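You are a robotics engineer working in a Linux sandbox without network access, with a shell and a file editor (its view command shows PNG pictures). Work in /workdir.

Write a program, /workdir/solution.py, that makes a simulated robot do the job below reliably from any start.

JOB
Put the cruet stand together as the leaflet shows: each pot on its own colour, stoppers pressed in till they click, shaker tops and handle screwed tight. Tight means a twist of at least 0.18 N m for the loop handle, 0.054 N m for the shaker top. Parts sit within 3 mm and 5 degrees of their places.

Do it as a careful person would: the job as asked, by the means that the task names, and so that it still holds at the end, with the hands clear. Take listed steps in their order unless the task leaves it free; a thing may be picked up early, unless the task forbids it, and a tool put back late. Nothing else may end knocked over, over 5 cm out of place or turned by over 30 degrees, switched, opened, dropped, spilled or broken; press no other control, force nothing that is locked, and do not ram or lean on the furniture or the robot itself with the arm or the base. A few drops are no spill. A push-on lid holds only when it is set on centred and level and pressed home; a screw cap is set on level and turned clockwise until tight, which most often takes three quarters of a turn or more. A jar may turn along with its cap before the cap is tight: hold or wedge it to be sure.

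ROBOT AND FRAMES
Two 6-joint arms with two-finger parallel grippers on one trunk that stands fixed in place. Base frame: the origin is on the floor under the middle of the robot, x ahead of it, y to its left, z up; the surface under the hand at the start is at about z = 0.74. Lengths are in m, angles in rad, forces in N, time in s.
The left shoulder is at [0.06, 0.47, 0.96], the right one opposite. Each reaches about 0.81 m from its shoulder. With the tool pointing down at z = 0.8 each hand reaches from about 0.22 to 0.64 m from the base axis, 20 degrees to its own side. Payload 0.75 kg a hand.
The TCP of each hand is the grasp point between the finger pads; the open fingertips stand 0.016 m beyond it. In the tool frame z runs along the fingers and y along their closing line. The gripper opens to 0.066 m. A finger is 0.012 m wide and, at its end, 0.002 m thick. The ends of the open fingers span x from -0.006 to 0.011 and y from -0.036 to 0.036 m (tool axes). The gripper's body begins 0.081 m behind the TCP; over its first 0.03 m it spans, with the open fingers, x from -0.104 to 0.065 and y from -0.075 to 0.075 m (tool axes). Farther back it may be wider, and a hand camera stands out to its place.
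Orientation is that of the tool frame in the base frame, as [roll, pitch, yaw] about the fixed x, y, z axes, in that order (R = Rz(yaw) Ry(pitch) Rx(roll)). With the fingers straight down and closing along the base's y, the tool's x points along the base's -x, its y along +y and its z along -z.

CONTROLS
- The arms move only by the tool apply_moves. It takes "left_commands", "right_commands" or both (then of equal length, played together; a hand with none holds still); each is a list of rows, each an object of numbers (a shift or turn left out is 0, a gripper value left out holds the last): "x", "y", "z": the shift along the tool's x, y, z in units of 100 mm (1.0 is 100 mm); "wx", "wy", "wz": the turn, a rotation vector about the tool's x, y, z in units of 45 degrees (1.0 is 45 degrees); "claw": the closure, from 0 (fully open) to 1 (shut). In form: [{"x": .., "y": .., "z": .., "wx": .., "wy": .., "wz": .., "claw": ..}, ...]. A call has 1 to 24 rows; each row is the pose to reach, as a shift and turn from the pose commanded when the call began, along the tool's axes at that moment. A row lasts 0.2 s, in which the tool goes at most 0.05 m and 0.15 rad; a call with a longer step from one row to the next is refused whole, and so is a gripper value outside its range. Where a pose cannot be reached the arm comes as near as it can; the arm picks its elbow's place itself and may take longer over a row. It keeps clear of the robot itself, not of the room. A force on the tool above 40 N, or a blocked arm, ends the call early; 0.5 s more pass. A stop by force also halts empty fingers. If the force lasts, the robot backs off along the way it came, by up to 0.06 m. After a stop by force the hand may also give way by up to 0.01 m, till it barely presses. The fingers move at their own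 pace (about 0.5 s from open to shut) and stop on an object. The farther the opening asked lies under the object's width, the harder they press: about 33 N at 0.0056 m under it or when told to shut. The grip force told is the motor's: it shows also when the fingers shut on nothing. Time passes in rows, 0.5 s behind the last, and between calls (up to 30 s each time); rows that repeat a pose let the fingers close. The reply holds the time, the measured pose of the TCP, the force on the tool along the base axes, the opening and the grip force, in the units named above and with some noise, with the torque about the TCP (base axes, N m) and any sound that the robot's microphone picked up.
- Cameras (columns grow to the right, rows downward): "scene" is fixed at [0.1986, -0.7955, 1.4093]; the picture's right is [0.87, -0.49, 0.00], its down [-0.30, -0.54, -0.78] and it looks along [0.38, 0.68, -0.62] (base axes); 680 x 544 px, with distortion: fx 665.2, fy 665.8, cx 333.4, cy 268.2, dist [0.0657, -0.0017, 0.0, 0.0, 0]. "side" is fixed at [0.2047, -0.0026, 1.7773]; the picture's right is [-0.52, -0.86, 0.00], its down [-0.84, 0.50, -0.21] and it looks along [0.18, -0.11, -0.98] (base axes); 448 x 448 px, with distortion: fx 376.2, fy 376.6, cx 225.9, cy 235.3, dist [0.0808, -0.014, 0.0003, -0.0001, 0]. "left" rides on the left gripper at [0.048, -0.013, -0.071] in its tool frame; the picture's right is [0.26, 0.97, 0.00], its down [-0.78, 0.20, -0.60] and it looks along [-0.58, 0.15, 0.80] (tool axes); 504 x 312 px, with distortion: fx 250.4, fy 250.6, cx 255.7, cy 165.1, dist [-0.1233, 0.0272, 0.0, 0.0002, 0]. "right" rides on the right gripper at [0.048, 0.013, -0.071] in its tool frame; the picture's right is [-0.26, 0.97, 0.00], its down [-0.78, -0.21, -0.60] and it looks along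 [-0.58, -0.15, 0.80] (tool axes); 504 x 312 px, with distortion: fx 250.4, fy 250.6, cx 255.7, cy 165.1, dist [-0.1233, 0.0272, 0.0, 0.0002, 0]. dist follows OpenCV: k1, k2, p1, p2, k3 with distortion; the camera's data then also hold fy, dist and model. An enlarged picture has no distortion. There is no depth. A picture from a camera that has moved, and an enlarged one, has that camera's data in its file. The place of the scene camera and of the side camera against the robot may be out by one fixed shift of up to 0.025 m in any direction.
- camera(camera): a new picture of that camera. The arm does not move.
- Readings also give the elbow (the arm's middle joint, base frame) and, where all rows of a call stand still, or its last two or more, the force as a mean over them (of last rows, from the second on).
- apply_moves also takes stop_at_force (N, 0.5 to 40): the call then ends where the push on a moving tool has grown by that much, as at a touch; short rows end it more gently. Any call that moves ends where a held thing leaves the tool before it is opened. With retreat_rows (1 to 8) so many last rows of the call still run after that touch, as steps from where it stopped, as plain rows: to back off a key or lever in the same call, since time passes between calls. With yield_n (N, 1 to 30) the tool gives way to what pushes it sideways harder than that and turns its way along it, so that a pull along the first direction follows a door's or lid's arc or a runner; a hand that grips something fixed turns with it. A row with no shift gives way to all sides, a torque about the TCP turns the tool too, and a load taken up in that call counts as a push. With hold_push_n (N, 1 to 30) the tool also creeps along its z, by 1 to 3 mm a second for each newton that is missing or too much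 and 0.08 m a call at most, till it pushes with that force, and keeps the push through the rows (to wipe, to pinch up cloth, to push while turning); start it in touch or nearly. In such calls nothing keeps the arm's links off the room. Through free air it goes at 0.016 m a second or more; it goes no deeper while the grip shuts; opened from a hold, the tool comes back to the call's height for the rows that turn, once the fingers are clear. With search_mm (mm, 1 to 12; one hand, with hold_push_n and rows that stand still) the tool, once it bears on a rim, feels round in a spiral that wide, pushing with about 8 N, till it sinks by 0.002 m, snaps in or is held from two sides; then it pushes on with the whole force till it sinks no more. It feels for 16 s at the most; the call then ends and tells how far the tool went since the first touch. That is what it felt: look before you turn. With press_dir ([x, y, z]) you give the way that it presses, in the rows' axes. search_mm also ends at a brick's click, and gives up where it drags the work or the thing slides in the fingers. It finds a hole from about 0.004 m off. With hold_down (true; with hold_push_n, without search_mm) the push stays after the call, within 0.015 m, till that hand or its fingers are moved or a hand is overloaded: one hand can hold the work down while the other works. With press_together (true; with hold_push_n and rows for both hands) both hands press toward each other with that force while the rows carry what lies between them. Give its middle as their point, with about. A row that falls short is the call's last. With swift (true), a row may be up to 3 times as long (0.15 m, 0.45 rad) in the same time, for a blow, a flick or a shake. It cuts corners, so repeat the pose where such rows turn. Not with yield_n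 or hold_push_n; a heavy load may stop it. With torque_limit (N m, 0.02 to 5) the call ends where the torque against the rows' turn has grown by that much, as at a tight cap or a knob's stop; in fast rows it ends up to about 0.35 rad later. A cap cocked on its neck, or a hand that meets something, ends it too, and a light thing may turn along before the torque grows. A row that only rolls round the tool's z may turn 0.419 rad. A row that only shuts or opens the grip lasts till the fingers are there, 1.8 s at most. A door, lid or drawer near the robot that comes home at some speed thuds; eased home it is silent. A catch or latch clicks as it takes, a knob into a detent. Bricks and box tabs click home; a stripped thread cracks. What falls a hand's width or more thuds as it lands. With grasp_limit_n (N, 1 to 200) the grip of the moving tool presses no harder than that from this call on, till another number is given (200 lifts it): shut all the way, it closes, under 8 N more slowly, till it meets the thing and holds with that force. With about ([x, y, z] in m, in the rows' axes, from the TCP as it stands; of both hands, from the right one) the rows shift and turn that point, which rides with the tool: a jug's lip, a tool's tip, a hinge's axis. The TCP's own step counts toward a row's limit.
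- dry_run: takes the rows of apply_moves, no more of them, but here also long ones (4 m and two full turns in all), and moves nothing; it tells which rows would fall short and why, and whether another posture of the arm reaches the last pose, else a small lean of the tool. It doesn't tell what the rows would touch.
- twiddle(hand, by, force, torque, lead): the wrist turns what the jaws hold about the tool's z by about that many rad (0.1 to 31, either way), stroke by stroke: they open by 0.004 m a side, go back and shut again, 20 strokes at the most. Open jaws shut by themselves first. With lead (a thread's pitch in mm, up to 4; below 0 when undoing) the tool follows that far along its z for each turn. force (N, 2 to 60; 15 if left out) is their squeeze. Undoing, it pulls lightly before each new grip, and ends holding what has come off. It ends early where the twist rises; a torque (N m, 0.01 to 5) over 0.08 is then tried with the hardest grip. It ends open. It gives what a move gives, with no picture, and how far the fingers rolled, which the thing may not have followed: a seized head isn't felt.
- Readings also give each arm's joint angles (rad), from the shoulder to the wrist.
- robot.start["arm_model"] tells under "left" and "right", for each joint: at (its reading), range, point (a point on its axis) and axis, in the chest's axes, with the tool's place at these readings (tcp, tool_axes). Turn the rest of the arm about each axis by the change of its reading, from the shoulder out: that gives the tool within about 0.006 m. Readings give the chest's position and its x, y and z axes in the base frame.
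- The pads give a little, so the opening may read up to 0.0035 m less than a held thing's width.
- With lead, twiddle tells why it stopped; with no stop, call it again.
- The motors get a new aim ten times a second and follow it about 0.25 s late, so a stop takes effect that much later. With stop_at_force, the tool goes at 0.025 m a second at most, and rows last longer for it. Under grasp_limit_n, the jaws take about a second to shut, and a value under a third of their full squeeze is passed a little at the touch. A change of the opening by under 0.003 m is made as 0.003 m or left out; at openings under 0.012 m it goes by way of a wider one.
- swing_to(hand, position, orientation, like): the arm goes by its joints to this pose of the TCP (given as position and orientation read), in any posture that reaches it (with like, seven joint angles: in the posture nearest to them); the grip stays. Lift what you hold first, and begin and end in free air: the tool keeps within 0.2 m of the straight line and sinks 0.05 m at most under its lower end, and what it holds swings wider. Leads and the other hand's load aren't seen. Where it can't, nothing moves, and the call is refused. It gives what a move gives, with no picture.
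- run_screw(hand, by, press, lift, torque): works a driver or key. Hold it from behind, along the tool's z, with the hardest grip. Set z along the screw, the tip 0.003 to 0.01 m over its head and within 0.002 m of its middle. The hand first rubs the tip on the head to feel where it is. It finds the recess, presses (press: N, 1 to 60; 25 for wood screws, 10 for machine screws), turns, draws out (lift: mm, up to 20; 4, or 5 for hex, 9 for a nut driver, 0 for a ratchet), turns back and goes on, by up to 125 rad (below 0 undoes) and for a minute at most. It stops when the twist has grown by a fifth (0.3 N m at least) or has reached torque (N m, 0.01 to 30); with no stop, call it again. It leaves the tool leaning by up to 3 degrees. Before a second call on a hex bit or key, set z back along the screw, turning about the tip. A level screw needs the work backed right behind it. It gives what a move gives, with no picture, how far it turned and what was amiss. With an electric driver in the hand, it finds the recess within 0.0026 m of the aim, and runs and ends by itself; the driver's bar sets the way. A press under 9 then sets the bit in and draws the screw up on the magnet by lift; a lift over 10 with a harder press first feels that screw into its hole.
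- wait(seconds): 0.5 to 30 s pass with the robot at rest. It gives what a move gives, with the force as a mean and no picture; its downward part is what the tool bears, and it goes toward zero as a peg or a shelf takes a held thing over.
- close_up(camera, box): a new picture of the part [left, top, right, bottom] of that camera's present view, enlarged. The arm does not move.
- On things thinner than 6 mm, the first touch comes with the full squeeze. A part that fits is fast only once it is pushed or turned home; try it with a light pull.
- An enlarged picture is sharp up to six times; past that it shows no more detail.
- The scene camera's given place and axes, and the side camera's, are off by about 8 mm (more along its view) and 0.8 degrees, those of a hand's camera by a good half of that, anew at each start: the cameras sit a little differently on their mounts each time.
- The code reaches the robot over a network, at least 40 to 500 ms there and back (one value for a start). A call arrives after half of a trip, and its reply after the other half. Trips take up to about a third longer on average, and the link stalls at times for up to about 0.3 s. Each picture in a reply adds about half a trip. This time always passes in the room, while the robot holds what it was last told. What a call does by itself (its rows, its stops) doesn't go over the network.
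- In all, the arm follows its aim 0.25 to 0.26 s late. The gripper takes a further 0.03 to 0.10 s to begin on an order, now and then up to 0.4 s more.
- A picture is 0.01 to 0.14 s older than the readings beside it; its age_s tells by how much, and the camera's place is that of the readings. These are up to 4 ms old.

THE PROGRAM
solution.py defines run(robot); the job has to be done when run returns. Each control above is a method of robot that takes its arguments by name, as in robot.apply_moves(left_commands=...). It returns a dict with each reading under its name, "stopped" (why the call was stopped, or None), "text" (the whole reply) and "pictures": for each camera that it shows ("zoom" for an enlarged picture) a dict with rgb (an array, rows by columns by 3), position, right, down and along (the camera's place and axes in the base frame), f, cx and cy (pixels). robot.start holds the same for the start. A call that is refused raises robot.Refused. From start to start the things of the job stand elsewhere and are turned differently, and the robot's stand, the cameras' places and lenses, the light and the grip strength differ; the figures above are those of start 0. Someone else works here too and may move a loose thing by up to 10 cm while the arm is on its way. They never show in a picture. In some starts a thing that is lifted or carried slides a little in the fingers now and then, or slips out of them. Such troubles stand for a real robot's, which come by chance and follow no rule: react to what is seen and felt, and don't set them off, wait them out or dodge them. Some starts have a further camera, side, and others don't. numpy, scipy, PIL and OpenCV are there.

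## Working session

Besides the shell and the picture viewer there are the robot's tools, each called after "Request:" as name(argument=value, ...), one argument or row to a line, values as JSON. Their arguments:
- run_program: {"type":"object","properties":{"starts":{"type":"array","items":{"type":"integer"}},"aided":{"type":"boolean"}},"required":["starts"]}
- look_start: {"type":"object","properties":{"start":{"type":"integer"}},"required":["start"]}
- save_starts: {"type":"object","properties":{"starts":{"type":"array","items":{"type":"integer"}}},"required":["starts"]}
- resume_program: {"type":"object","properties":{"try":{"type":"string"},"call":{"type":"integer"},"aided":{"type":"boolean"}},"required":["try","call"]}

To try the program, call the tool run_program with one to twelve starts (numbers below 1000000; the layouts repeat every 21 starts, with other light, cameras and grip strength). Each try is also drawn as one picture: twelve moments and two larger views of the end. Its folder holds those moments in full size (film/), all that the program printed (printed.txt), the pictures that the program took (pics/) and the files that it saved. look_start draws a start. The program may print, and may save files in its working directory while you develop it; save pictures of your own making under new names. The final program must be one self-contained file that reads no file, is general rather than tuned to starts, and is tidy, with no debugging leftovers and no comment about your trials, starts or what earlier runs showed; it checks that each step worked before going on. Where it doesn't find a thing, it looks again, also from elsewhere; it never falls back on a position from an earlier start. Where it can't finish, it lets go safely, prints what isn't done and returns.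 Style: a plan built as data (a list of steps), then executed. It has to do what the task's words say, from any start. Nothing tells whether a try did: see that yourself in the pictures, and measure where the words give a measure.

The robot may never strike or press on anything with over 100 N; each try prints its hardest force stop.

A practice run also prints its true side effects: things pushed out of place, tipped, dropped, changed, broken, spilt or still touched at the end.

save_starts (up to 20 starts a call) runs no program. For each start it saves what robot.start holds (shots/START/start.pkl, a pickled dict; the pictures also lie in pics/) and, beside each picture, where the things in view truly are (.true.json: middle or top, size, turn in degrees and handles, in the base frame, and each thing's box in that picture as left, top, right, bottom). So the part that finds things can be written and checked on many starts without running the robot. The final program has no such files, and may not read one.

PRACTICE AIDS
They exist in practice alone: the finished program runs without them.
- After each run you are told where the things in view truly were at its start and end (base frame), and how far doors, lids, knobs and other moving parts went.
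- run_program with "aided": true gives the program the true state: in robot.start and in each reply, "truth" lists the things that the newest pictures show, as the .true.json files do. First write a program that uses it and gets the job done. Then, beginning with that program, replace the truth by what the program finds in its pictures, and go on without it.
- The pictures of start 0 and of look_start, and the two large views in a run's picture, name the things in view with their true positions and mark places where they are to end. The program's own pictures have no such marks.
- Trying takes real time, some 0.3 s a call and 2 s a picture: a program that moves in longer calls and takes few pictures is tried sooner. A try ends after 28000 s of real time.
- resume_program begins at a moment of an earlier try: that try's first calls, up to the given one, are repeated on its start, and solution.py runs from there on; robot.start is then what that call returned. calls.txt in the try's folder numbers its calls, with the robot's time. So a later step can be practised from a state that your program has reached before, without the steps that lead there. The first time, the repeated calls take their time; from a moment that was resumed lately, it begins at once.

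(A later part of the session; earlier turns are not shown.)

View /workdir/tmp/m.png

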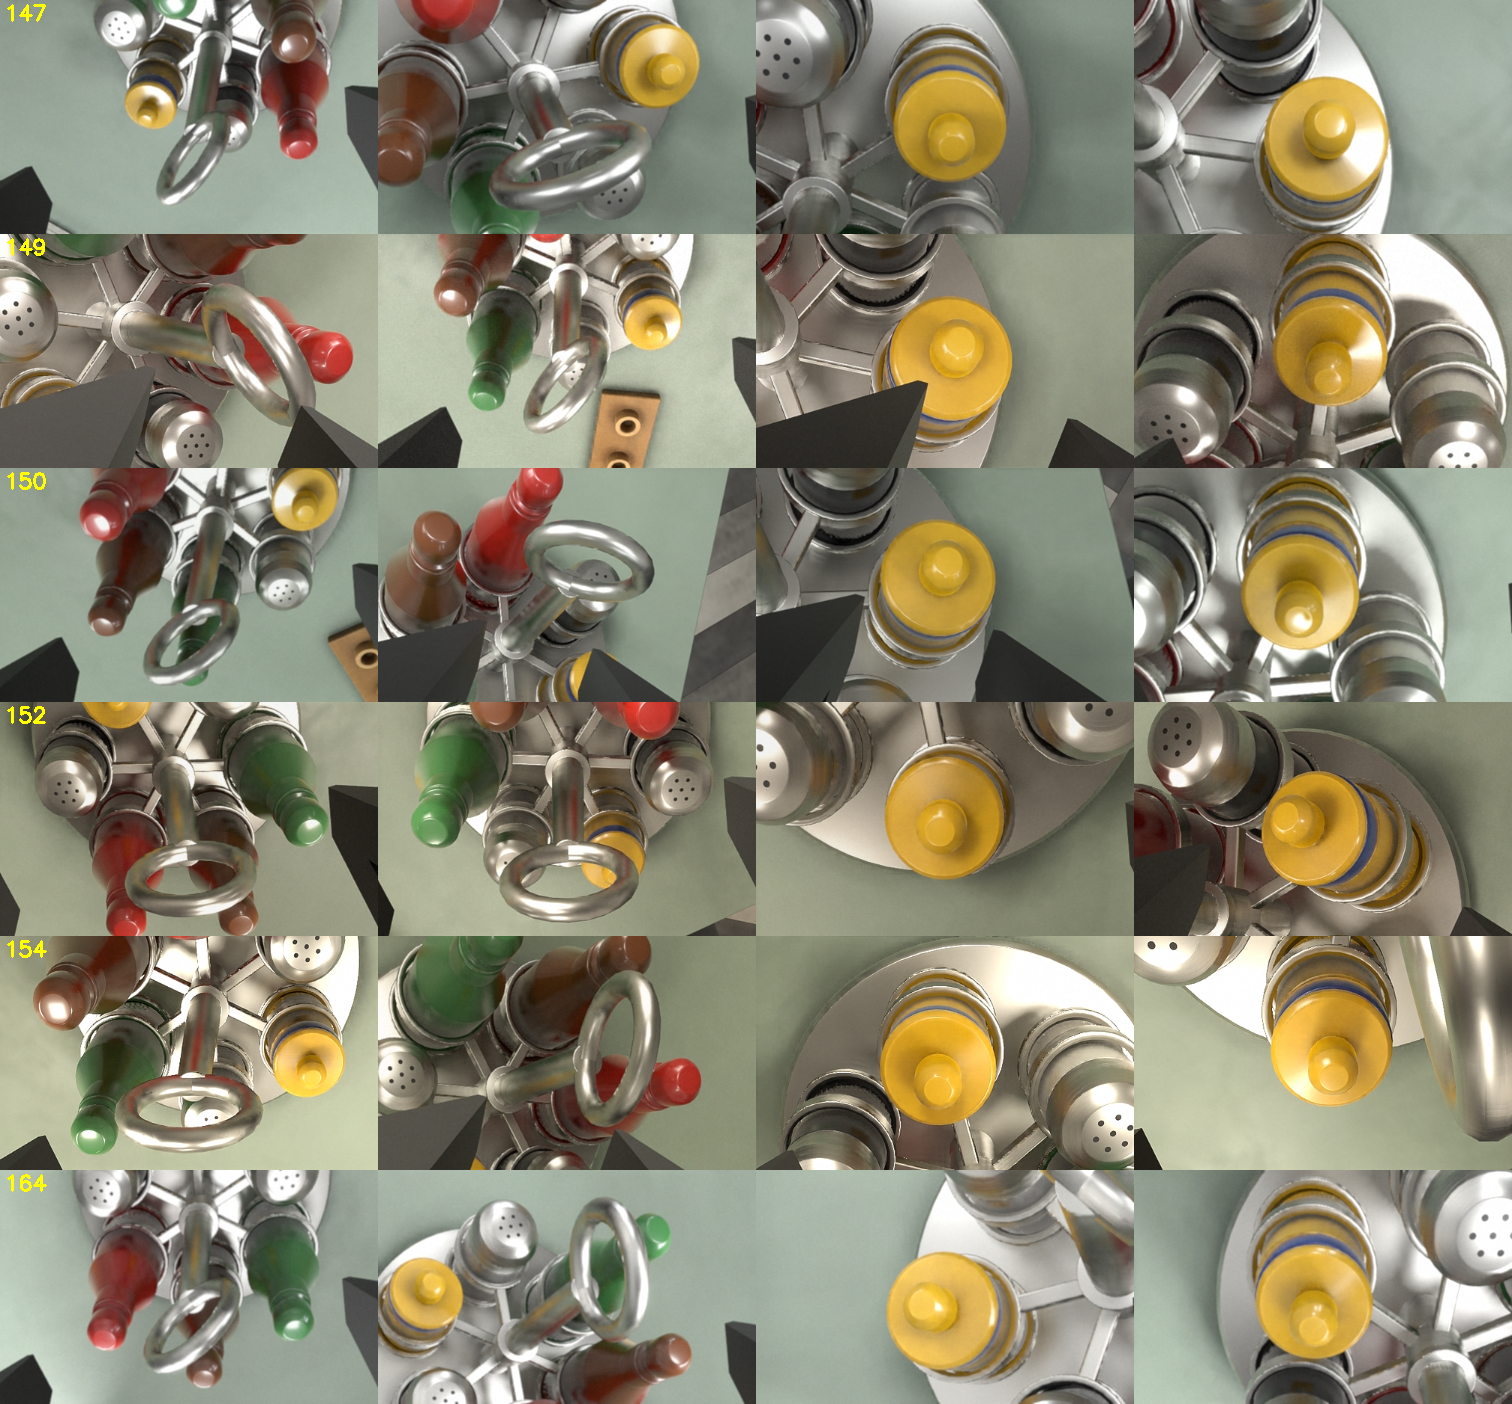

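Request:
run_program(
  starts=[169,174,176,179,181,188],
)

```text
start 169: the program ran to its end; ended at 1740 s after 1338 calls; force stops 0; side effects: none; picture: runs/033_start169/film.png
truly, at the start (base frame, m): cruet base middle [0.552, -0.024, 0.777], turned -75.0 degrees; spacer collar middle [0.455, 0.113, 0.755], turned -2.0 degrees; ring gallery middle [0.659, 0.179, 0.75], turned -90.0 degrees; oil cruet middle [0.499, -0.181, 0.794], turned 132.0 degrees; vinegar cruet middle [0.605, -0.198, 0.794], turned 43.0 degrees; sauce cruet middle [0.53, -0.259, 0.794], turned 140.0 degrees; salt shaker middle [0.401, -0.268, 0.77], turned 61.0 degrees; mustard crock middle [0.412, -0.132, 0.766], turned -5.0 degrees; mustard liner middle [0.351, -0.202, 0.765], turned 72.0 degrees; mustard lid middle [0.484, -0.336, 0.753], turned 170.0 degrees; pepper shaker middle [0.637, -0.286, 0.77], turned 17.0 degrees; loop handle middle [0.356, 0.114, 0.75], turned 6.0 degrees; oil stopper middle [0.441, 0.23, 0.75], turned -157.0 degrees; vinegar stopper middle [0.306, 0.086, 0.75], turned -111.0 degrees; sauce stopper middle [0.54, 0.257, 0.75], turned -13.0 degrees; shaker top middle [0.357, -0.121, 0.75], turned 92.0 degrees
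truly, at the end (base frame, m): cruet base middle [0.462, -0.139, 0.777], turned -44.0 degrees; spacer collar middle [0.462, -0.138, 0.767], turned -100.0 degrees; ring gallery middle [0.463, -0.137, 0.792], turned -44.0 degrees; oil cruet middle [0.446, -0.085, 0.806], turned 155.0 degrees; vinegar cruet middle [0.501, -0.098, 0.806], turned 49.0 degrees; sauce cruet middle [0.516, -0.152, 0.806], turned 152.0 degrees; salt shaker middle [0.408, -0.125, 0.782], turned 6.0 degrees; mustard crock middle [0.424, -0.178, 0.778], turned -130.0 degrees; mustard liner middle [0.425, -0.179, 0.787], turned 66.0 degrees; mustard lid middle [0.425, -0.179, 0.819], turned -174.0 degrees; pepper shaker middle [0.477, -0.193, 0.782], turned -24.0 degrees; loop handle middle [0.462, -0.139, 0.874], turned 175.0 degrees; oil stopper middle [0.446, -0.085, 0.867], turned -81.0 degrees; vinegar stopper middle [0.501, -0.098, 0.867], turned 83.0 degrees; sauce stopper middle [0.516, -0.152, 0.867], turned -94.0 degrees; shaker top middle [0.477, -0.193, 0.814], turned -40.0 degrees
At "fit collar": the right arm was held up on its way.
The cruet stand is put together.

start 174: the program ran to its end; ended at 1474 s after 1113 calls; force stops 0; side effects: none; picture: runs/033_start174/film.png
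truly, at the start (base frame, m): cruet base middle [0.54, 0.08, 0.777], turned -90.0 degrees; spacer collar middle [0.658, 0.047, 0.755], turned 9.0 degrees; ring gallery middle [0.637, 0.268, 0.75], turned 93.0 degrees; oil cruet middle [0.611, -0.159, 0.794], turned -176.0 degrees; vinegar cruet middle [0.609, -0.228, 0.794], turned 124.0 degrees; sauce cruet middle [0.603, -0.072, 0.794], turned -95.0 degrees; salt shaker middle [0.311, 0.002, 0.77], turned 71.0 degrees; mustard crock middle [0.43, -0.079, 0.766], turned -131.0 degrees; mustard liner middle [0.516, -0.051, 0.765], turned 43.0 degrees; mustard lid middle [0.497, -0.233, 0.753], turned 95.0 degrees; pepper shaker middle [0.52, -0.162, 0.77], turned 17.0 degrees; loop handle middle [0.44, 0.313, 0.756], turned 107.0 degrees; oil stopper middle [0.333, 0.194, 0.75], turned 130.0 degrees; vinegar stopper middle [0.412, 0.029, 0.75], turned -160.0 degrees; sauce stopper middle [0.319, 0.067, 0.75], turned -147.0 degrees; shaker top middle [0.303, 0.133, 0.75], turned -40.0 degrees
truly, at the end (base frame, m): cruet base middle [0.435, 0.105, 0.777], turned -93.0 degrees; spacer collar middle [0.435, 0.105, 0.767], turned -6.0 degrees; ring gallery middle [0.436, 0.105, 0.792], turned -94.0 degrees; oil cruet middle [0.465, 0.153, 0.806], turned -102.0 degrees; vinegar cruet middle [0.491, 0.102, 0.806], turned 179.0 degrees; sauce cruet middle [0.46, 0.055, 0.806], turned -24.0 degrees; salt shaker middle [0.409, 0.156, 0.782], turned 114.0 degrees; mustard crock middle [0.379, 0.11, 0.778], turned 167.0 degrees; mustard liner middle [0.379, 0.109, 0.787], turned 115.0 degrees; mustard lid middle [0.379, 0.109, 0.819], turned -151.0 degrees; pepper shaker middle [0.405, 0.059, 0.782], turned -79.0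 degrees; loop handle middle [0.435, 0.105, 0.874], turned 86.0 degrees; oil stopper middle [0.465, 0.153, 0.867], turned 109.0 degrees; vinegar stopper middle [0.491, 0.102, 0.867], turned 171.0 degrees; sauce stopper middle [0.46, 0.055, 0.867], turned 173.0 degrees; shaker top middle [0.405, 0.059, 0.814], turned 8.0 degrees
The cruet stand is put together.

start 176: the program ran to its end; ended at 2950 s after 1129 calls; force stops 0; side effects: cruet oil on the floor; picture: runs/033_start176/film.png
truly, at the start (base frame, m): cruet base middle [0.586, 0.0, 0.777], turned -21.0 degrees; spacer collar middle [0.397, -0.167, 0.755], turned -126.0 degrees; ring gallery middle [0.559, 0.221, 0.75], turned 1.0 degrees; oil cruet middle [0.354, -0.033, 0.794], turned -146.0 degrees; vinegar cruet middle [0.719, -0.308, 0.794], turned -65.0 degrees; sauce cruet middle [0.638, -0.158, 0.794], turned 10.0 degrees; salt shaker middle [0.474, -0.181, 0.77], turned 119.0 degrees; mustard crock middle [0.403, -0.229, 0.766], turned -36.0 degrees; mustard liner middle [0.329, -0.131, 0.765], turned 17.0 degrees; mustard lid middle [0.545, -0.314, 0.753], turned 125.0 degrees; pepper shaker middle [0.574, -0.197, 0.77], turned -26.0 degrees; loop handle middle [0.302, 0.111, 0.747], turned 138.0 degrees; oil stopper middle [0.396, 0.323, 0.75], turned 90.0 degrees; vinegar stopper middle [0.432, 0.321, 0.75], turned 153.0 degrees; sauce stopper middle [0.382, 0.064, 0.753], turned -125.0 degrees; shaker top middle [0.318, 0.192, 0.75], turned -53.0 degrees
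truly, at the end (base frame, m): cruet base middle [0.458, -0.11, 0.777], turned -31.0 degrees; spacer collar middle [0.457, -0.11, 0.767], turned 109.0 degrees; ring gallery middle [0.458, -0.108, 0.792], turned -31.0 degrees; oil cruet middle [0.631, -0.062, 0.021], turned 89.0 degrees; vinegar cruet middle [0.719, -0.308, 0.794], turned -65.0 degrees; sauce cruet middle [0.638, -0.158, 0.794], turned 10.0 degrees; salt shaker middle [0.335, -0.209, 0.77], turned 141.0 degrees; mustard crock middle [0.403, -0.229, 0.766], turned -36.0 degrees; mustard liner middle [0.329, -0.131, 0.765], turned 17.0 degrees; mustard lid middle [0.545, -0.314, 0.753], turned 125.0 degrees; pepper shaker middle [0.574, -0.197, 0.77], turned -26.0 degrees; loop handle middle [0.302, 0.111, 0.747], turned 138.0 degrees; oil stopper middle [0.396, 0.323, 0.75], turned 90.0 degrees; vinegar stopper middle [0.432, 0.321, 0.75], turned 153.0 degrees; sauce stopper middle [0.382, 0.064, 0.753], turned -125.0 degrees; shaker top middle [0.318, 0.192, 0.75], turned -53.0 degrees
At "find base": the sauce stopper is nowhere to be seen.
At "station base": the salt shaker is not where it was expected.
At "fit oil cruet": the oil cruet is not where it was expected.
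At "fit oil cruet": the oil cruet is nowhere to be seen.
At "fit oil cruet": the oil cruet is nowhere to be seen.
At "fit oil cruet": the oil cruet is nowhere to be seen.
At "fit oil cruet": the oil cruet is nowhere to be seen.
At "fit oil cruet": the oil cruet is nowhere to be seen.
At "fit oil cruet": the oil cruet is nowhere to be seen.
Stopped, because the oil cruet is nowhere to be seen. Not done: fit oil cruet, fit vinegar cruet, fit sauce cruet, fit oil stopper, click oil stopper, fit vinegar stopper, click vinegar stopper, fit sauce stopper, click sauce stopper, fit salt shaker, fit pepper shaker, fit first top, screw first top, fit second top, screw second top, fit crock, fit liner, fit lid, fit handle, screw handle, check lid.

start 179: the program ran to its end; ended at 1533 s after 1281 calls; force stops 0; side effects: none; picture: runs/033_start179/film.png
truly, at the start (base frame, m): cruet base middle [0.561, 0.275, 0.777], turned 153.0 degrees; spacer collar middle [0.343, 0.503, 0.755], turned 150.0 degrees; ring gallery middle [0.596, 0.517, 0.75], turned -83.0 degrees; oil cruet middle [0.613, 0.095, 0.794], turned -68.0 degrees; vinegar cruet middle [0.715, 0.07, 0.794], turned 4.0 degrees; sauce cruet middle [0.683, -0.019, 0.794], turned 90.0 degrees; salt shaker middle [0.319, -0.047, 0.77], turned 106.0 degrees; mustard crock middle [0.418, 0.029, 0.766], turned -141.0 degrees; mustard liner middle [0.331, 0.066, 0.765], turned 0.0 degrees; mustard lid middle [0.531, -0.021, 0.753], turned -144.0 degrees; pepper shaker middle [0.462, 0.124, 0.77], turned 6.0 degrees; loop handle middle [0.348, 0.394, 0.753], turned 146.0 degrees; oil stopper middle [0.33, 0.174, 0.75], turned -55.0 degrees; vinegar stopper middle [0.489, 0.47, 0.75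], turned 144.0 degrees; sauce stopper middle [0.402, 0.101, 0.75], turned -146.0 degrees; shaker top middle [0.385, 0.169, 0.75], turned 89.0 degrees
truly, at the end (base frame, m): cruet base middle [0.51, 0.239, 0.777], turned 155.0 degrees; spacer collar middle [0.51, 0.239, 0.767], turned -13.0 degrees; ring gallery middle [0.509, 0.237, 0.792], turned 154.0 degrees; oil cruet middle [0.542, 0.193, 0.806], turned -145.0 degrees; vinegar cruet middle [0.487, 0.188, 0.806], turned -46.0 degrees; sauce cruet middle [0.454, 0.234, 0.806], turned 174.0 degrees; salt shaker middle [0.566, 0.244, 0.782], turned 82.0 degrees; mustard crock middle [0.534, 0.29, 0.778], turned -85.0 degrees; mustard liner middle [0.535, 0.289, 0.787], turned 28.0 degrees; mustard lid middle [0.534, 0.288, 0.819], turned -157.0 degrees; pepper shaker middle [0.478, 0.284, 0.782], turned -65.0 degrees; loop handle middle [0.51, 0.239, 0.874], turned -21.0 degrees; oil stopper middle [0.542, 0.193, 0.867], turned 119.0 degrees; vinegar stopper middle [0.487, 0.188, 0.867], turned -108.0 degrees; sauce stopper middle [0.454, 0.234, 0.867], turned 117.0 degrees; shaker top middle [0.566, 0.244, 0.814], turned -113.0 degrees
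At "fit pepper shaker": the pepper shaker is not where it was expected.
The cruet stand is put together.

start 181: the program ran to its end; ended at 2015 s after 1399 calls; force stops 0; side effects: none; picture: runs/033_start181/film.png
truly, at the start (base frame, m): cruet base middle [0.5, 0.055, 0.777], turned -85.0 degrees; spacer collar middle [0.303, 0.219, 0.755], turned -168.0 degrees; ring gallery middle [0.639, 0.248, 0.75], turned -175.0 degrees; oil cruet middle [0.491, -0.12, 0.794], turned 83.0 degrees; vinegar cruet middle [0.658, -0.054, 0.794], turned 3.0 degrees; sauce cruet middle [0.639, 0.112, 0.794], turned -1.0 degrees; salt shaker middle [0.346, 0.078, 0.77], turned -85.0 degrees; mustard crock middle [0.716, -0.183, 0.766], turned -122.0 degrees; mustard liner middle [0.314, -0.142, 0.765], turned -164.0 degrees; mustard lid middle [0.415, -0.237, 0.753], turned 26.0 degrees; pepper shaker middle [0.573, -0.072, 0.77], turned 89.0 degrees; loop handle middle [0.489, 0.283, 0.748], turned -17.0 degrees; oil stopper middle [0.309, 0.324, 0.75], turned -139.0 degrees; vinegar stopper middle [0.351, -0.07, 0.75], turned -152.0 degrees; sauce stopper middle [0.422, 0.189, 0.75], turned 149.0 degrees; shaker top middle [0.347, 0.154, 0.75], turned 152.0 degrees
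truly, at the end (base frame, m): cruet base middle [0.396, 0.067, 0.777], turned -91.0 degrees; spacer collar middle [0.396, 0.067, 0.767], turned -36.0 degrees; ring gallery middle [0.398, 0.068, 0.792], turned -92.0 degrees; oil cruet middle [0.425, 0.116, 0.806], turned 78.0 degrees; vinegar cruet middle [0.452, 0.067, 0.806], turned 48.0 degrees; sauce cruet middle [0.423, 0.019, 0.806], turned -7.0 degrees; salt shaker middle [0.369, 0.117, 0.782], turned 138.0 degrees; mustard crock middle [0.34, 0.069, 0.778], turned 29.0 degrees; mustard liner middle [0.34, 0.069, 0.787], turned 77.0 degrees; mustard lid middle [0.339, 0.069, 0.819], turned 173.0 degrees; pepper shaker middle [0.366, 0.019, 0.782], turned -13.0 degrees; loop handle middle [0.396, 0.067, 0.874], turned -51.0 degrees; oil stopper middle [0.425, 0.116, 0.867], turned -166.0 degrees; vinegar stopper middle [0.452, 0.067, 0.867], turned -46.0 degrees; sauce stopper middle [0.423, 0.019, 0.867], turned 59.0 degrees; shaker top middle [0.369, 0.117, 0.814], turned -136.0 degrees
At "fit vinegar stopper": the vinegar stopper is not where it was expected.
The cruet stand is put together.

start 188: the program ran to its end; ended at 1934 s after 1337 calls; force stops 0; side effects: none; picture: runs/033_start188/film.png
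truly, at the start (base frame, m): cruet base middle [0.49, 0.03, 0.777], turned -90.0 degrees; spacer collar middle [0.325, -0.052, 0.755], turned -154.0 degrees; ring gallery middle [0.555, 0.23, 0.75], turned -168.0 degrees; oil cruet middle [0.279, 0.021, 0.794], turned 106.0 degrees; vinegar cruet middle [0.672, -0.002, 0.794], turned 108.0 degrees; sauce cruet middle [0.296, -0.171, 0.794], turned -50.0 degrees; salt shaker middle [0.646, 0.089, 0.77], turned -73.0 degrees; mustard crock middle [0.511, -0.188, 0.766], turned 27.0 degrees; mustard liner middle [0.417, -0.209, 0.765], turned -73.0 degrees; mustard lid middle [0.389, -0.106, 0.753], turned 22.0 degrees; pepper shaker middle [0.608, -0.121, 0.77], turned 5.0 degrees; loop handle middle [0.414, 0.189, 0.751], turned -2.0 degrees; oil stopper middle [0.363, 0.106, 0.75], turned -109.0 degrees; vinegar stopper middle [0.281, -0.049, 0.75], turned -177.0 degrees; sauce stopper middle [0.288, 0.229, 0.75], turned 126.0 degrees; shaker top middle [0.348, 0.025, 0.75], turned -4.0 degrees
truly, at the end (base frame, m): cruet base middle [0.421, -0.091, 0.777], turned -90.0 degrees; spacer collar middle [0.421, -0.091, 0.767], turned 158.0 degrees; ring gallery middle [0.423, -0.091, 0.792], turned -90.0 degrees; oil cruet middle [0.449, -0.042, 0.806], turned 79.0 degrees; vinegar cruet middle [0.477, -0.091, 0.806], turned 167.0 degrees; sauce cruet middle [0.449, -0.14, 0.806], turned -54.0 degrees; salt shaker middle [0.394, -0.043, 0.782], turned -126.0 degrees; mustard crock middle [0.366, -0.09, 0.778], turned 97.0 degrees; mustard liner middle [0.365, -0.091, 0.787], turned -41.0 degrees; mustard lid middle [0.366, -0.09, 0.819], turned -24.0 degrees; pepper shaker middle [0.394, -0.139, 0.782],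 turned -107.0 degrees; loop handle middle [0.421, -0.091, 0.874], turned 29.0 degrees; oil stopper middle [0.449, -0.042, 0.867], turned 77.0 degrees; vinegar stopper middle [0.477, -0.091, 0.867], turned -119.0 degrees; sauce stopper middle [0.449, -0.14, 0.867], turned 136.0 degrees; shaker top middle [0.394, -0.043, 0.814], turned 134.0 degrees
The cruet stand is put together.
```

```bash
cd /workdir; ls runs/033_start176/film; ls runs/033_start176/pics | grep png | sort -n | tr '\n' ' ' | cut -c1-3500
```

```text
00_0s.png
01_45s.png
02_101s.png
03_208s.png
04_373s.png
05_590s.png
06_914s.png
07_1190s.png
08_1511s.png
09_1905s.png
10_2416s.png
11_2950s.png
000_left.png 000_right.png 000_scene.png 000_side.png 011_left.png 012_zoom.png 013_zoom.png 017_left.png 018_zoom.png 019_zoom.png 022_left.png 023_zoom.png 024_zoom.png 028_left.png 029_zoom.png 030_zoom.png 034_left.png 035_zoom.png 036_zoom.png 041_right.png 042_zoom.png 043_zoom.png 047_right.png 048_zoom.png 049_zoom.png 052_right.png 053_zoom.png 055_zoom.png 058_right.png 059_zoom.png 060_zoom.png 064_right.png 065_zoom.png 066_zoom.png 071_left.png 073_zoom.png 077_zoom.png 080_zoom.png 084_zoom.png 088_zoom.png 092_zoom.png 100_right.png 102_zoom.png 107_zoom.png 111_zoom.png 114_zoom.png 118_zoom.png 121_zoom.png 127_zoom.png 132_zoom.png 135_zoom.png 140_zoom.png 145_zoom.png 147_right.png 150_zoom.png 152_right.png 156_zoom.png 158_right.png 162_zoom.png 164_left.png 168_zoom.png 170_left.png 173_zoom.png 175_left.png 179_zoom.png 181_left.png 185_zoom.png 187_right.png 192_zoom.png 194_left.png 198_zoom.png 201_right.png 206_zoom.png 208_left.png 212_zoom.png 214_right.png 228_left.png 229_zoom.png 230_zoom.png 233_left.png 234_zoom.png 235_zoom.png 239_left.png 240_zoom.png 241_zoom.png 244_left.png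 245_zoom.png 246_zoom.png 249_left.png 250_zoom.png 251_zoom.png 255_right.png 256_zoom.png 257_zoom.png 260_right.png 261_zoom.png 263_zoom.png 266_right.png 267_zoom.png 268_zoom.png 271_right.png 272_zoom.png 273_zoom.png 276_right.png 277_zoom.png 278_zoom.png 283_left.png 285_zoom.png 288_zoom.png 291_zoom.png 294_zoom.png 298_zoom.png 301_zoom.png 308_right.png 310_zoom.png 314_zoom.png 317_zoom.png 320_zoom.png 325_zoom.png 328_zoom.png 333_zoom.png 336_zoom.png 340_zoom.png 342_right.png 347_zoom.png 349_left.png 354_zoom.png 356_right.png 365_zoom.png 373_zoom.png 377_zoom.png 384_zoom.png 386_right.png 389_zoom.png 391_right.png 395_zoom.png 397_right.png 400_zoom.png 402_right.png 407_zoom.png 409_right.png 418_zoom.png 426_zoom.png 431_zoom.png 433_left.png 452_zoom.png 454_right.png 458_zoom.png 460_right.png 464_zoom.png 466_right.png 478_zoom.png 480_right.png 483_zoom.png 485_right.png 489_zoom.png 492_right.png 499_zoom.png 501_zoom.png 525_zoom.png 527_zoom.png 554_zoom.png 560_zoom.png 562_left.png 572_zoom.png 574_zoom.png 588_zoom.png 592_zoom.png 595_zoom.png 599_zoom.png 601_right.png 614_zoom.png 618_zoom.png 620_right.png 637_zoom.png 643_zoom.png 648_zoom.png 650_right.png 654_zoom.png 656_left.png 660_zoom.png 662_left.png 668_zoom.png 670_right.png 675_zoom.png 677_left.png 680_zoom.png 682_left.png 687_zoom.png 689_right.png 692_zoom.png 694_right.png 698_zoom.png 700_left.png 703_zoom.png 705_left.png 710_zoom.png 712_right.png 715_zoom.png 717_right.png 720_zoom.png 722_right.png 725_zoom.png 727_right.png 737_zoom.png 740_zoom.png 743_zoom.png 745_left.png 749_zoom.png 751_right.png 755_zoom.png 757_left.png 762_zoom.png 765_right.png 768_zoom.png 770_right.png 773_zoom.png 775_right.png 779_zoom.png 781_right.png 785_zoom.png 787_left.png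 791_zoom.png 793_right.png 796_zoom.png 798_right.png 802_zoom.png 804_right.png 809_zoom.png 811_left.png 815_zoom.png 817_right.png 820_zoom.png 822_right.png 831_zoom.png 836_zoom.png 840_zoom.png 842_right.png 846_zoom.png 848_left.png 852_zoom.png 854_right.png 857_zoom.png 859_right.png 865_zoom.png 867_left.png 871_zoom.png 873_right.png 876_zoom.png 878_right.png 881_zoom.png 883_right.png 887_zoom.png 889_right.png 892_zoom.png 894_right.png 898_zoom.png 900_left.png 903_zoom.png 905_left.png 908_zoom.png 910_left.png 915_zoom.png 917_right.png 924_zo
```

View /workdir/runs/033_start176/film.png

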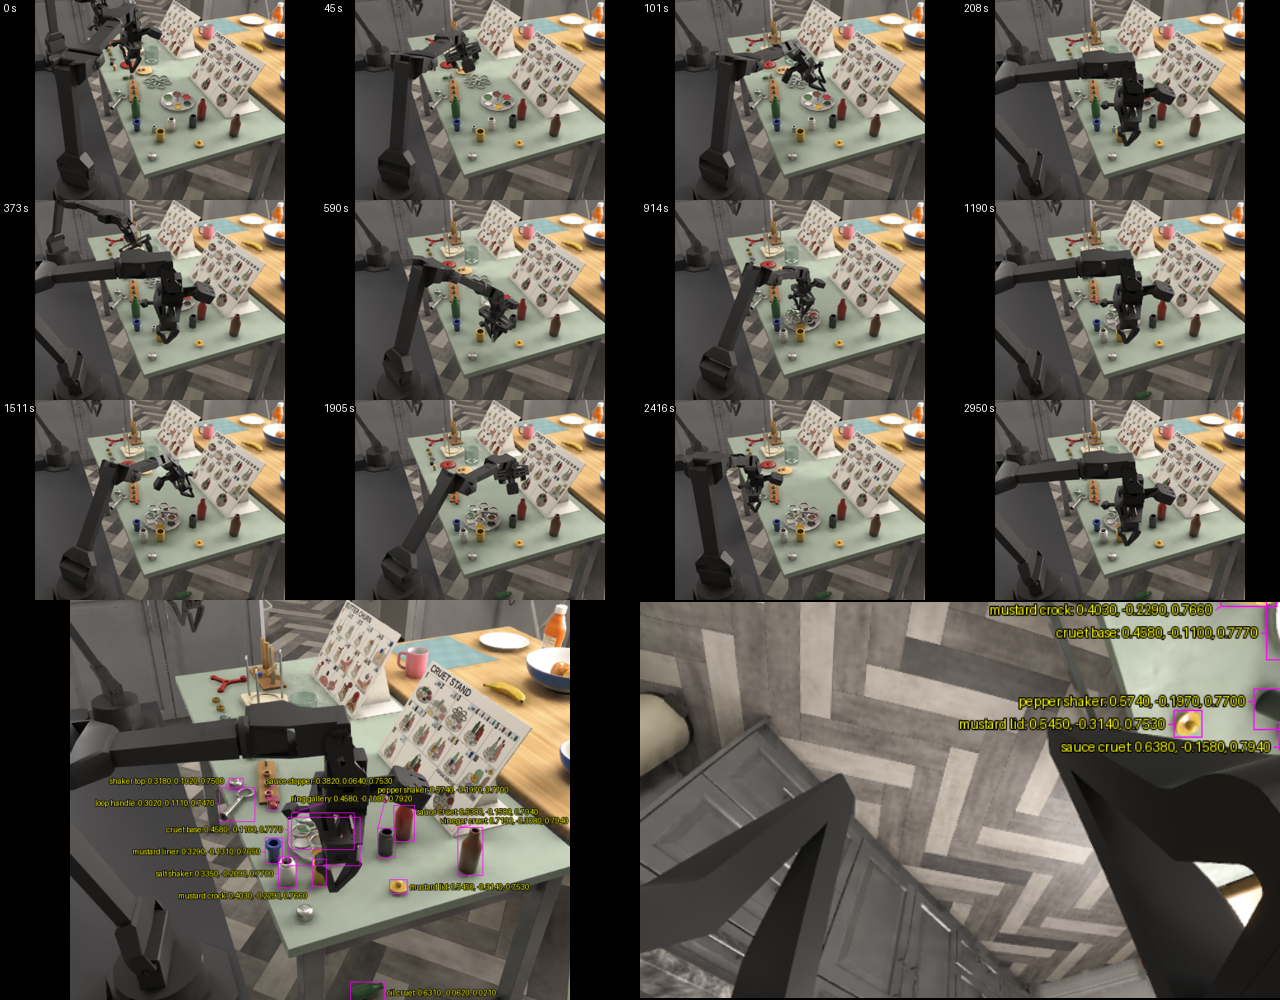

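```bash
cd /workdir && cat > dev/strip.py <<'EOF'
"""strip.py RUN a b : the program's pictures of calls a..b -> tmp/m.png"""
import sys,glob,cv2,numpy as np
run,a,b=sys.argv[1],int(sys.argv[2]),int(sys.argv[3]); num=lambda f:int(f.split('/')[-1].split('_')[0])
fs=[f for f in sorted(glob.glob(f'/workdir/runs/{run}/pics/*.png'),key=num) if a<=num(f)<=b][:20]; ims=[]
for f in fs:
    im=cv2.resize(cv2.imread(f),(378,234)); cv2.putText(im,f.split('/')[-1][:-4],(4,20),0,.6,(0,255,255),2); ims.append(im)
ims+=[ims[0]*0]*(-len(ims)%4); cv2.imwrite('/workdir/tmp/m.png',np.vstack([np.hstack(ims[i:i+4]) for i in range(0,len(ims),4)]))
EOF
python3 dev/strip.py 033_start176 595 680; sed -n 600,650p runs/033_start176/calls.txt | tr '\n' ';'; cat runs/033_start176/pics/618_zoom.json | head -c 700
```

```text
600 978.8 s wait;601 978.8 s camera;602 983.0 s apply_moves;603 988.5 s apply_moves;604 989.5 s wait;605 989.6 s close_up;606 990.8 s wait;607 990.9 s camera;608 1002.8 s apply_moves;609 1004.0 s apply_moves;610 1005.1 s wait;611 1005.2 s close_up;612 1006.3 s wait;613 1006.4 s camera;614 1011.0 s apply_moves;615 1016.4 s apply_moves;616 1017.8 s apply_moves;617 1018.9 s wait;618 1019.0 s close_up;619 1020.2 s wait;620 1020.2 s camera;621 1055.7 s apply_moves;622 1057.1 s apply_moves;623 1061.3 s apply_moves;624 1062.3 s wait;625 1062.4 s close_up;626 1063.6 s wait;627 1063.7 s camera;628 1066.0 s apply_moves;629 1067.1 s wait;630 1067.2 s close_up;631 1068.3 s wait;632 1068.4 s camera;633 1102.5 s apply_moves;634 1106.1 s apply_moves;635 1107.2 s wait;636 1107.3 s close_up;637 1108.5 s wait;638 1108.5 s camera;639 1110.7 s apply_moves;640 1111.8 s wait;641 1111.9 s close_up;642 1113.1 s wait;643 1113.2 s camera;644 1146.8 s apply_moves;645 1150.1 s apply_moves;646 1151.2 s wait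;647 1151.3 s close_up;648 1152.4 s wait;649 1152.5 s camera;650 1154.8 s apply_moves;{"position": [0.3076, -0.0875, 0.9681], "right": [-0.7485, 0.6631, -0.0085], "down": [0.4596, 0.5279, 0.7143], "along": [0.4782, 0.5307, -0.6999], "f": 578.8, "cx": 283.4, "cy": 405.6, "age_s": 0.033}
```

View /workdir/tmp/m.png

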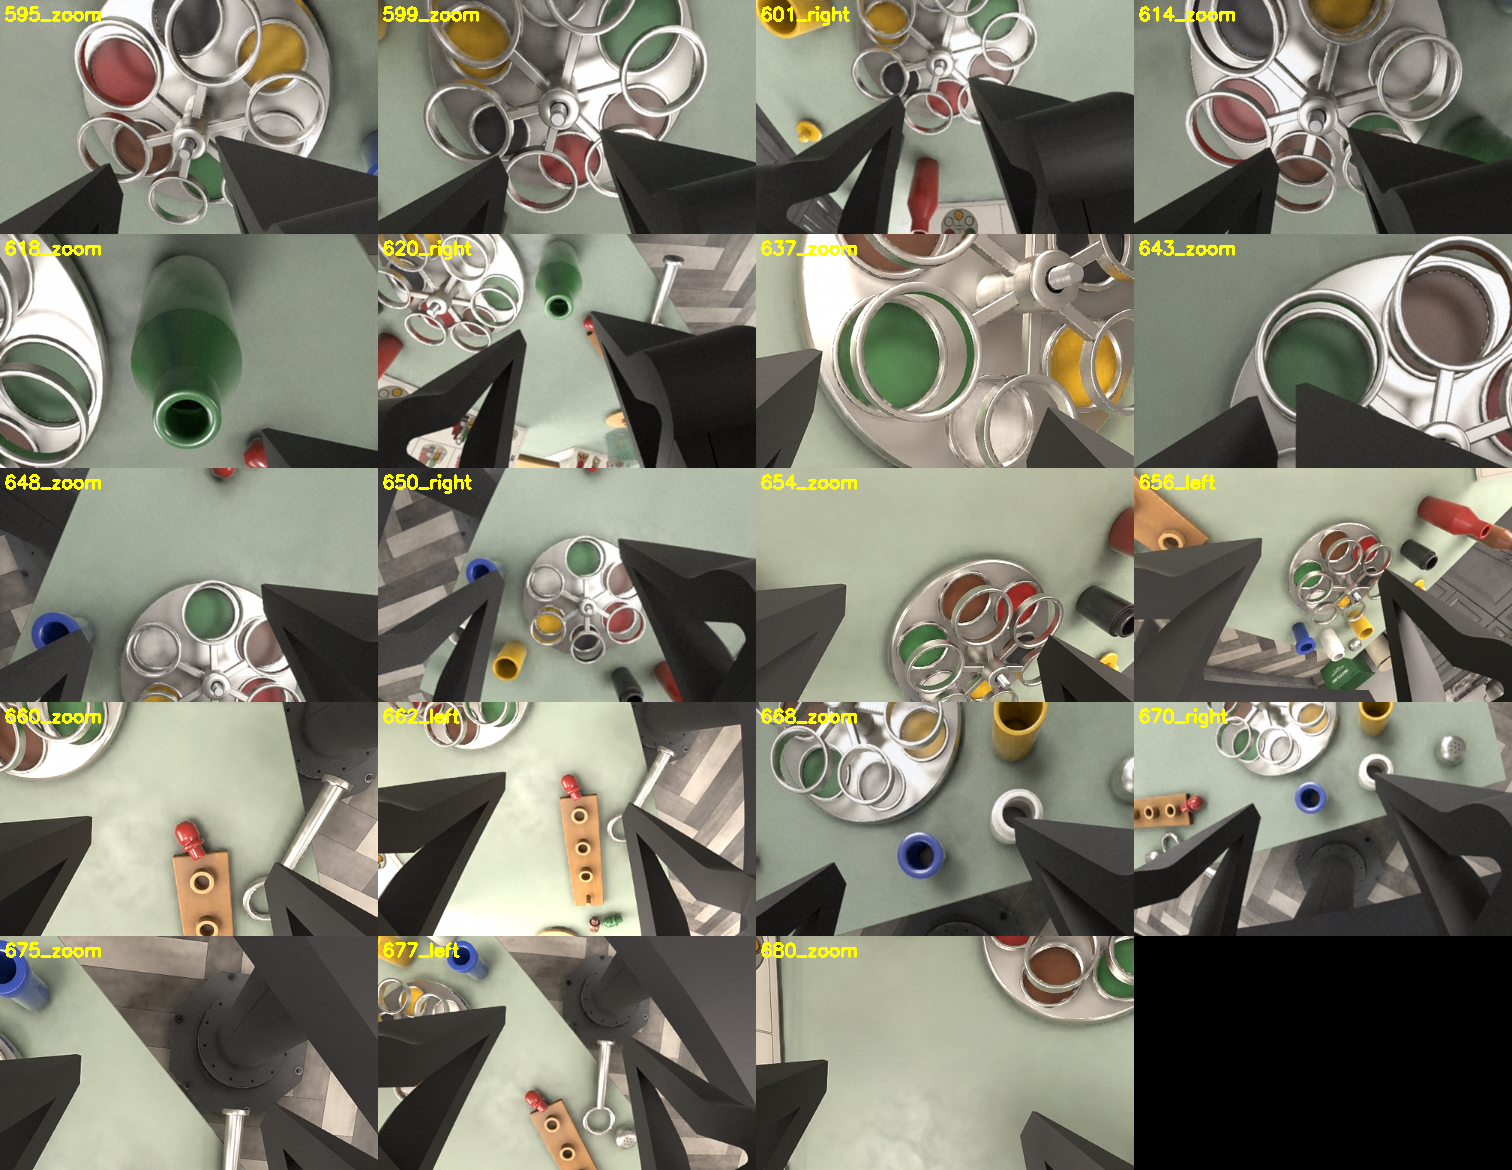

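```bash
cd /workdir && sed -n 548,600p runs/033_start176/calls.txt | tr '\n' ';'; echo; head -5 runs/033_start176/calls.txt; ls runs/033_start176/pics | grep png | sort -n | awk 'NR>4' | awk '{print NR": "$0}' | sed -n 150,175p | tr '\n' ' '; echo; grep -E "camera|close_up" runs/033_start176/calls.txt | awk '{print NR": "$1" "$2" "$4}' | sed -n 150,175p | tr '\n' ';'
```

```text
548 901.5 s close_up;549 904.3 s apply_moves;550 908.4 s apply_moves;551 909.5 s wait;552 909.6 s close_up;553 911.2 s wait;554 911.3 s camera;555 912.7 s apply_moves;556 913.7 s apply_moves;557 914.5 s apply_moves;558 915.3 s apply_moves;559 916.4 s apply_moves;560 919.9 s apply_moves;561 920.7 s apply_moves;562 921.7 s apply_moves;563 922.7 s apply_moves;564 923.9 s apply_moves;565 925.0 s wait;566 925.1 s close_up;567 928.2 s apply_moves;568 929.6 s apply_moves;569 930.7 s wait;570 930.8 s close_up;571 932.0 s wait;572 932.1 s camera;573 933.6 s apply_moves;574 934.4 s apply_moves;575 935.4 s apply_moves;576 936.2 s apply_moves;577 937.0 s apply_moves;578 938.0 s apply_moves;579 939.2 s apply_moves;580 941.2 s apply_moves;581 942.0 s apply_moves;582 942.8 s apply_moves;583 943.6 s apply_moves;584 944.9 s apply_moves;585 949.8 s apply_moves;586 955.5 s apply_moves;587 956.7 s apply_moves;588 957.8 s wait;589 957.9 s close_up;590 964.1 s apply_moves;591 965.5 s apply_moves;592 969.1 s apply_moves;593 970.2 s wait;594 970.3 s close_up;595 972.1 s apply_moves;596 973.3 s apply_moves;597 976.4 s apply_moves;598 977.5 s wait;599 977.6 s close_up;600 978.8 s wait;
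1 0.8 s apply_moves
2 1.6 s apply_moves
3 5.1 s apply_moves
4 6.0 s apply_moves
5 6.8 s apply_moves
150: 483_zoom.png 151: 485_right.png 152: 489_zoom.png 153: 492_right.png 154: 499_zoom.png 155: 501_zoom.png 156: 525_zoom.png 157: 527_zoom.png 158: 554_zoom.png 159: 560_zoom.png 160: 562_left.png 161: 572_zoom.png 162: 574_zoom.png 163: 588_zoom.png 164: 592_zoom.png 165: 595_zoom.png 166: 599_zoom.png 167: 601_right.png 168: 614_zoom.png 169: 618_zoom.png 170: 620_right.png 171: 637_zoom.png 172: 643_zoom.png 173: 648_zoom.png 174: 650_right.png 175: 654_zoom.png 
150: 439 770.1 close_up;151: 441 771.4 camera;152: 445 778.1 close_up;153: 447 779.5 camera;154: 454 788.9 close_up;155: 456 790.3 close_up;156: 480 812.6 close_up;157: 482 814.5 close_up;158: 508 837.9 close_up;159: 514 851.1 close_up;160: 516 852.7 camera;161: 525 868.9 close_up;162: 527 871.7 close_up;163: 541 884.9 close_up;164: 545 896.2 close_up;165: 548 901.5 close_up;166: 552 909.6 close_up;167: 554 911.3 camera;168: 566 925.1 close_up;169: 570 930.8 close_up;170: 572 932.1 camera;171: 589 957.9 close_up;172: 594 970.3 close_up;173: 599 977.6 close_up;174: 601 978.8 camera;175: 605 989.6 close_up;
```

```bash
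cd /workdir && cat > solution.py <<'EOF'
def run(robot):
    print(robot.start['text'])
    for _ in range(6):
        robot.camera(camera='scene'); robot.camera(camera='right')
        r = robot.wait(seconds=0.5); print(r['clock'], r.get('heard'))
EOF
```

```text
(no output)
```

Request:
resume_program(
  try="033_start176",
  call=580,
)

```text
start 176: the program ran to its end; ended at 950 s after 18 calls; force stops 0; side effects: cruet oil on the floor; picture: runs/034_start176/film.png
truly, at the start (base frame, m): cruet base middle [0.586, 0.0, 0.777], turned -21.0 degrees; spacer collar middle [0.397, -0.167, 0.755], turned -126.0 degrees; ring gallery middle [0.559, 0.221, 0.75], turned 1.0 degrees; oil cruet middle [0.354, -0.033, 0.794], turned -146.0 degrees; vinegar cruet middle [0.719, -0.308, 0.794], turned -65.0 degrees; sauce cruet middle [0.638, -0.158, 0.794], turned 10.0 degrees; salt shaker middle [0.474, -0.181, 0.77], turned 119.0 degrees; mustard crock middle [0.403, -0.229, 0.766], turned -36.0 degrees; mustard liner middle [0.329, -0.131, 0.765], turned 17.0 degrees; mustard lid middle [0.545, -0.314, 0.753], turned 125.0 degrees; pepper shaker middle [0.574, -0.197, 0.77], turned -26.0 degrees; loop handle middle [0.302, 0.111, 0.747], turned 138.0 degrees; oil stopper middle [0.396, 0.323, 0.75], turned 90.0 degrees; vinegar stopper middle [0.432, 0.321, 0.75], turned 153.0 degrees; sauce stopper middle [0.382, 0.064, 0.753], turned -125.0 degrees; shaker top middle [0.318, 0.192, 0.75], turned -53.0 degrees
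truly, at the end (base frame, m): cruet base middle [0.458, -0.11, 0.777], turned -31.0 degrees; spacer collar middle [0.457, -0.11, 0.767], turned 109.0 degrees; ring gallery middle [0.458, -0.108, 0.792], turned -31.0 degrees; oil cruet middle [0.631, -0.062, 0.021], turned 89.0 degrees; vinegar cruet middle [0.719, -0.308, 0.794], turned -65.0 degrees; sauce cruet middle [0.638, -0.158, 0.794], turned 10.0 degrees; salt shaker middle [0.335, -0.209, 0.77], turned 141.0 degrees; mustard crock middle [0.403, -0.229, 0.766], turned -36.0 degrees; mustard liner middle [0.329, -0.131, 0.765], turned 17.0 degrees; mustard lid middle [0.545, -0.314, 0.753], turned 125.0 degrees; pepper shaker middle [0.574, -0.197, 0.77], turned -26.0 degrees; loop handle middle [0.302, 0.111, 0.747], turned 138.0 degrees; oil stopper middle [0.396, 0.323, 0.75], turned 90.0 degrees; vinegar stopper middle [0.432, 0.321, 0.75], turned 153.0 degrees; sauce stopper middle [0.382, 0.064, 0.753], turned -125.0 degrees; shaker top middle [0.318, 0.192, 0.75], turned -53.0 degrees
clock: 941.2
left_position: [0.3052, 0.5301, 1.0806]
left_orientation: [-3.073, 0.009, -2.864]
left_force: [0.1, -0.2, 0.8]
left_torque: [-0.05, 0.06, 0.02]
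left_finger_gap: 0.0288
left_finger_force: 0.1
left_joint angles: [-0.293, -0.356, 0.0, 1.868, 0.068, 1.625, -0.014]
left_elbow: [0.0141, 0.456, 1.2622]
right_position: [0.4137, -0.0566, 0.9431]
right_orientation: [-3.082, 0.146, -2.182]
right_force: [-0.8, -0.7, -1.0]
right_torque: [0.0, 0.01, -0.04]
right_finger_gap: 0.0
right_finger_force: 23.5
right_joint angles: [0.88, 0.59, 0.0, 1.1, -0.049, 1.302, -0.066]
right_elbow: [0.1979, -0.303, 1.176]
right joints allow a turn about the tool's z of: [3.142, -2.967]
chest position: [-0.0002, -0.0, 0.9601]
chest axes: [[1.0, 0.0, 0.0], [0.0, 1.0, 0.0], [0.0, 0.0, 1.0]]
heard: thud, thud
stopped in row 5 (right hand): the held thing left the tool; the commanded pose is now the measured one
942.6 None
944.0 None
945.4 None
946.8 None
948.2 None
949.6 None
```

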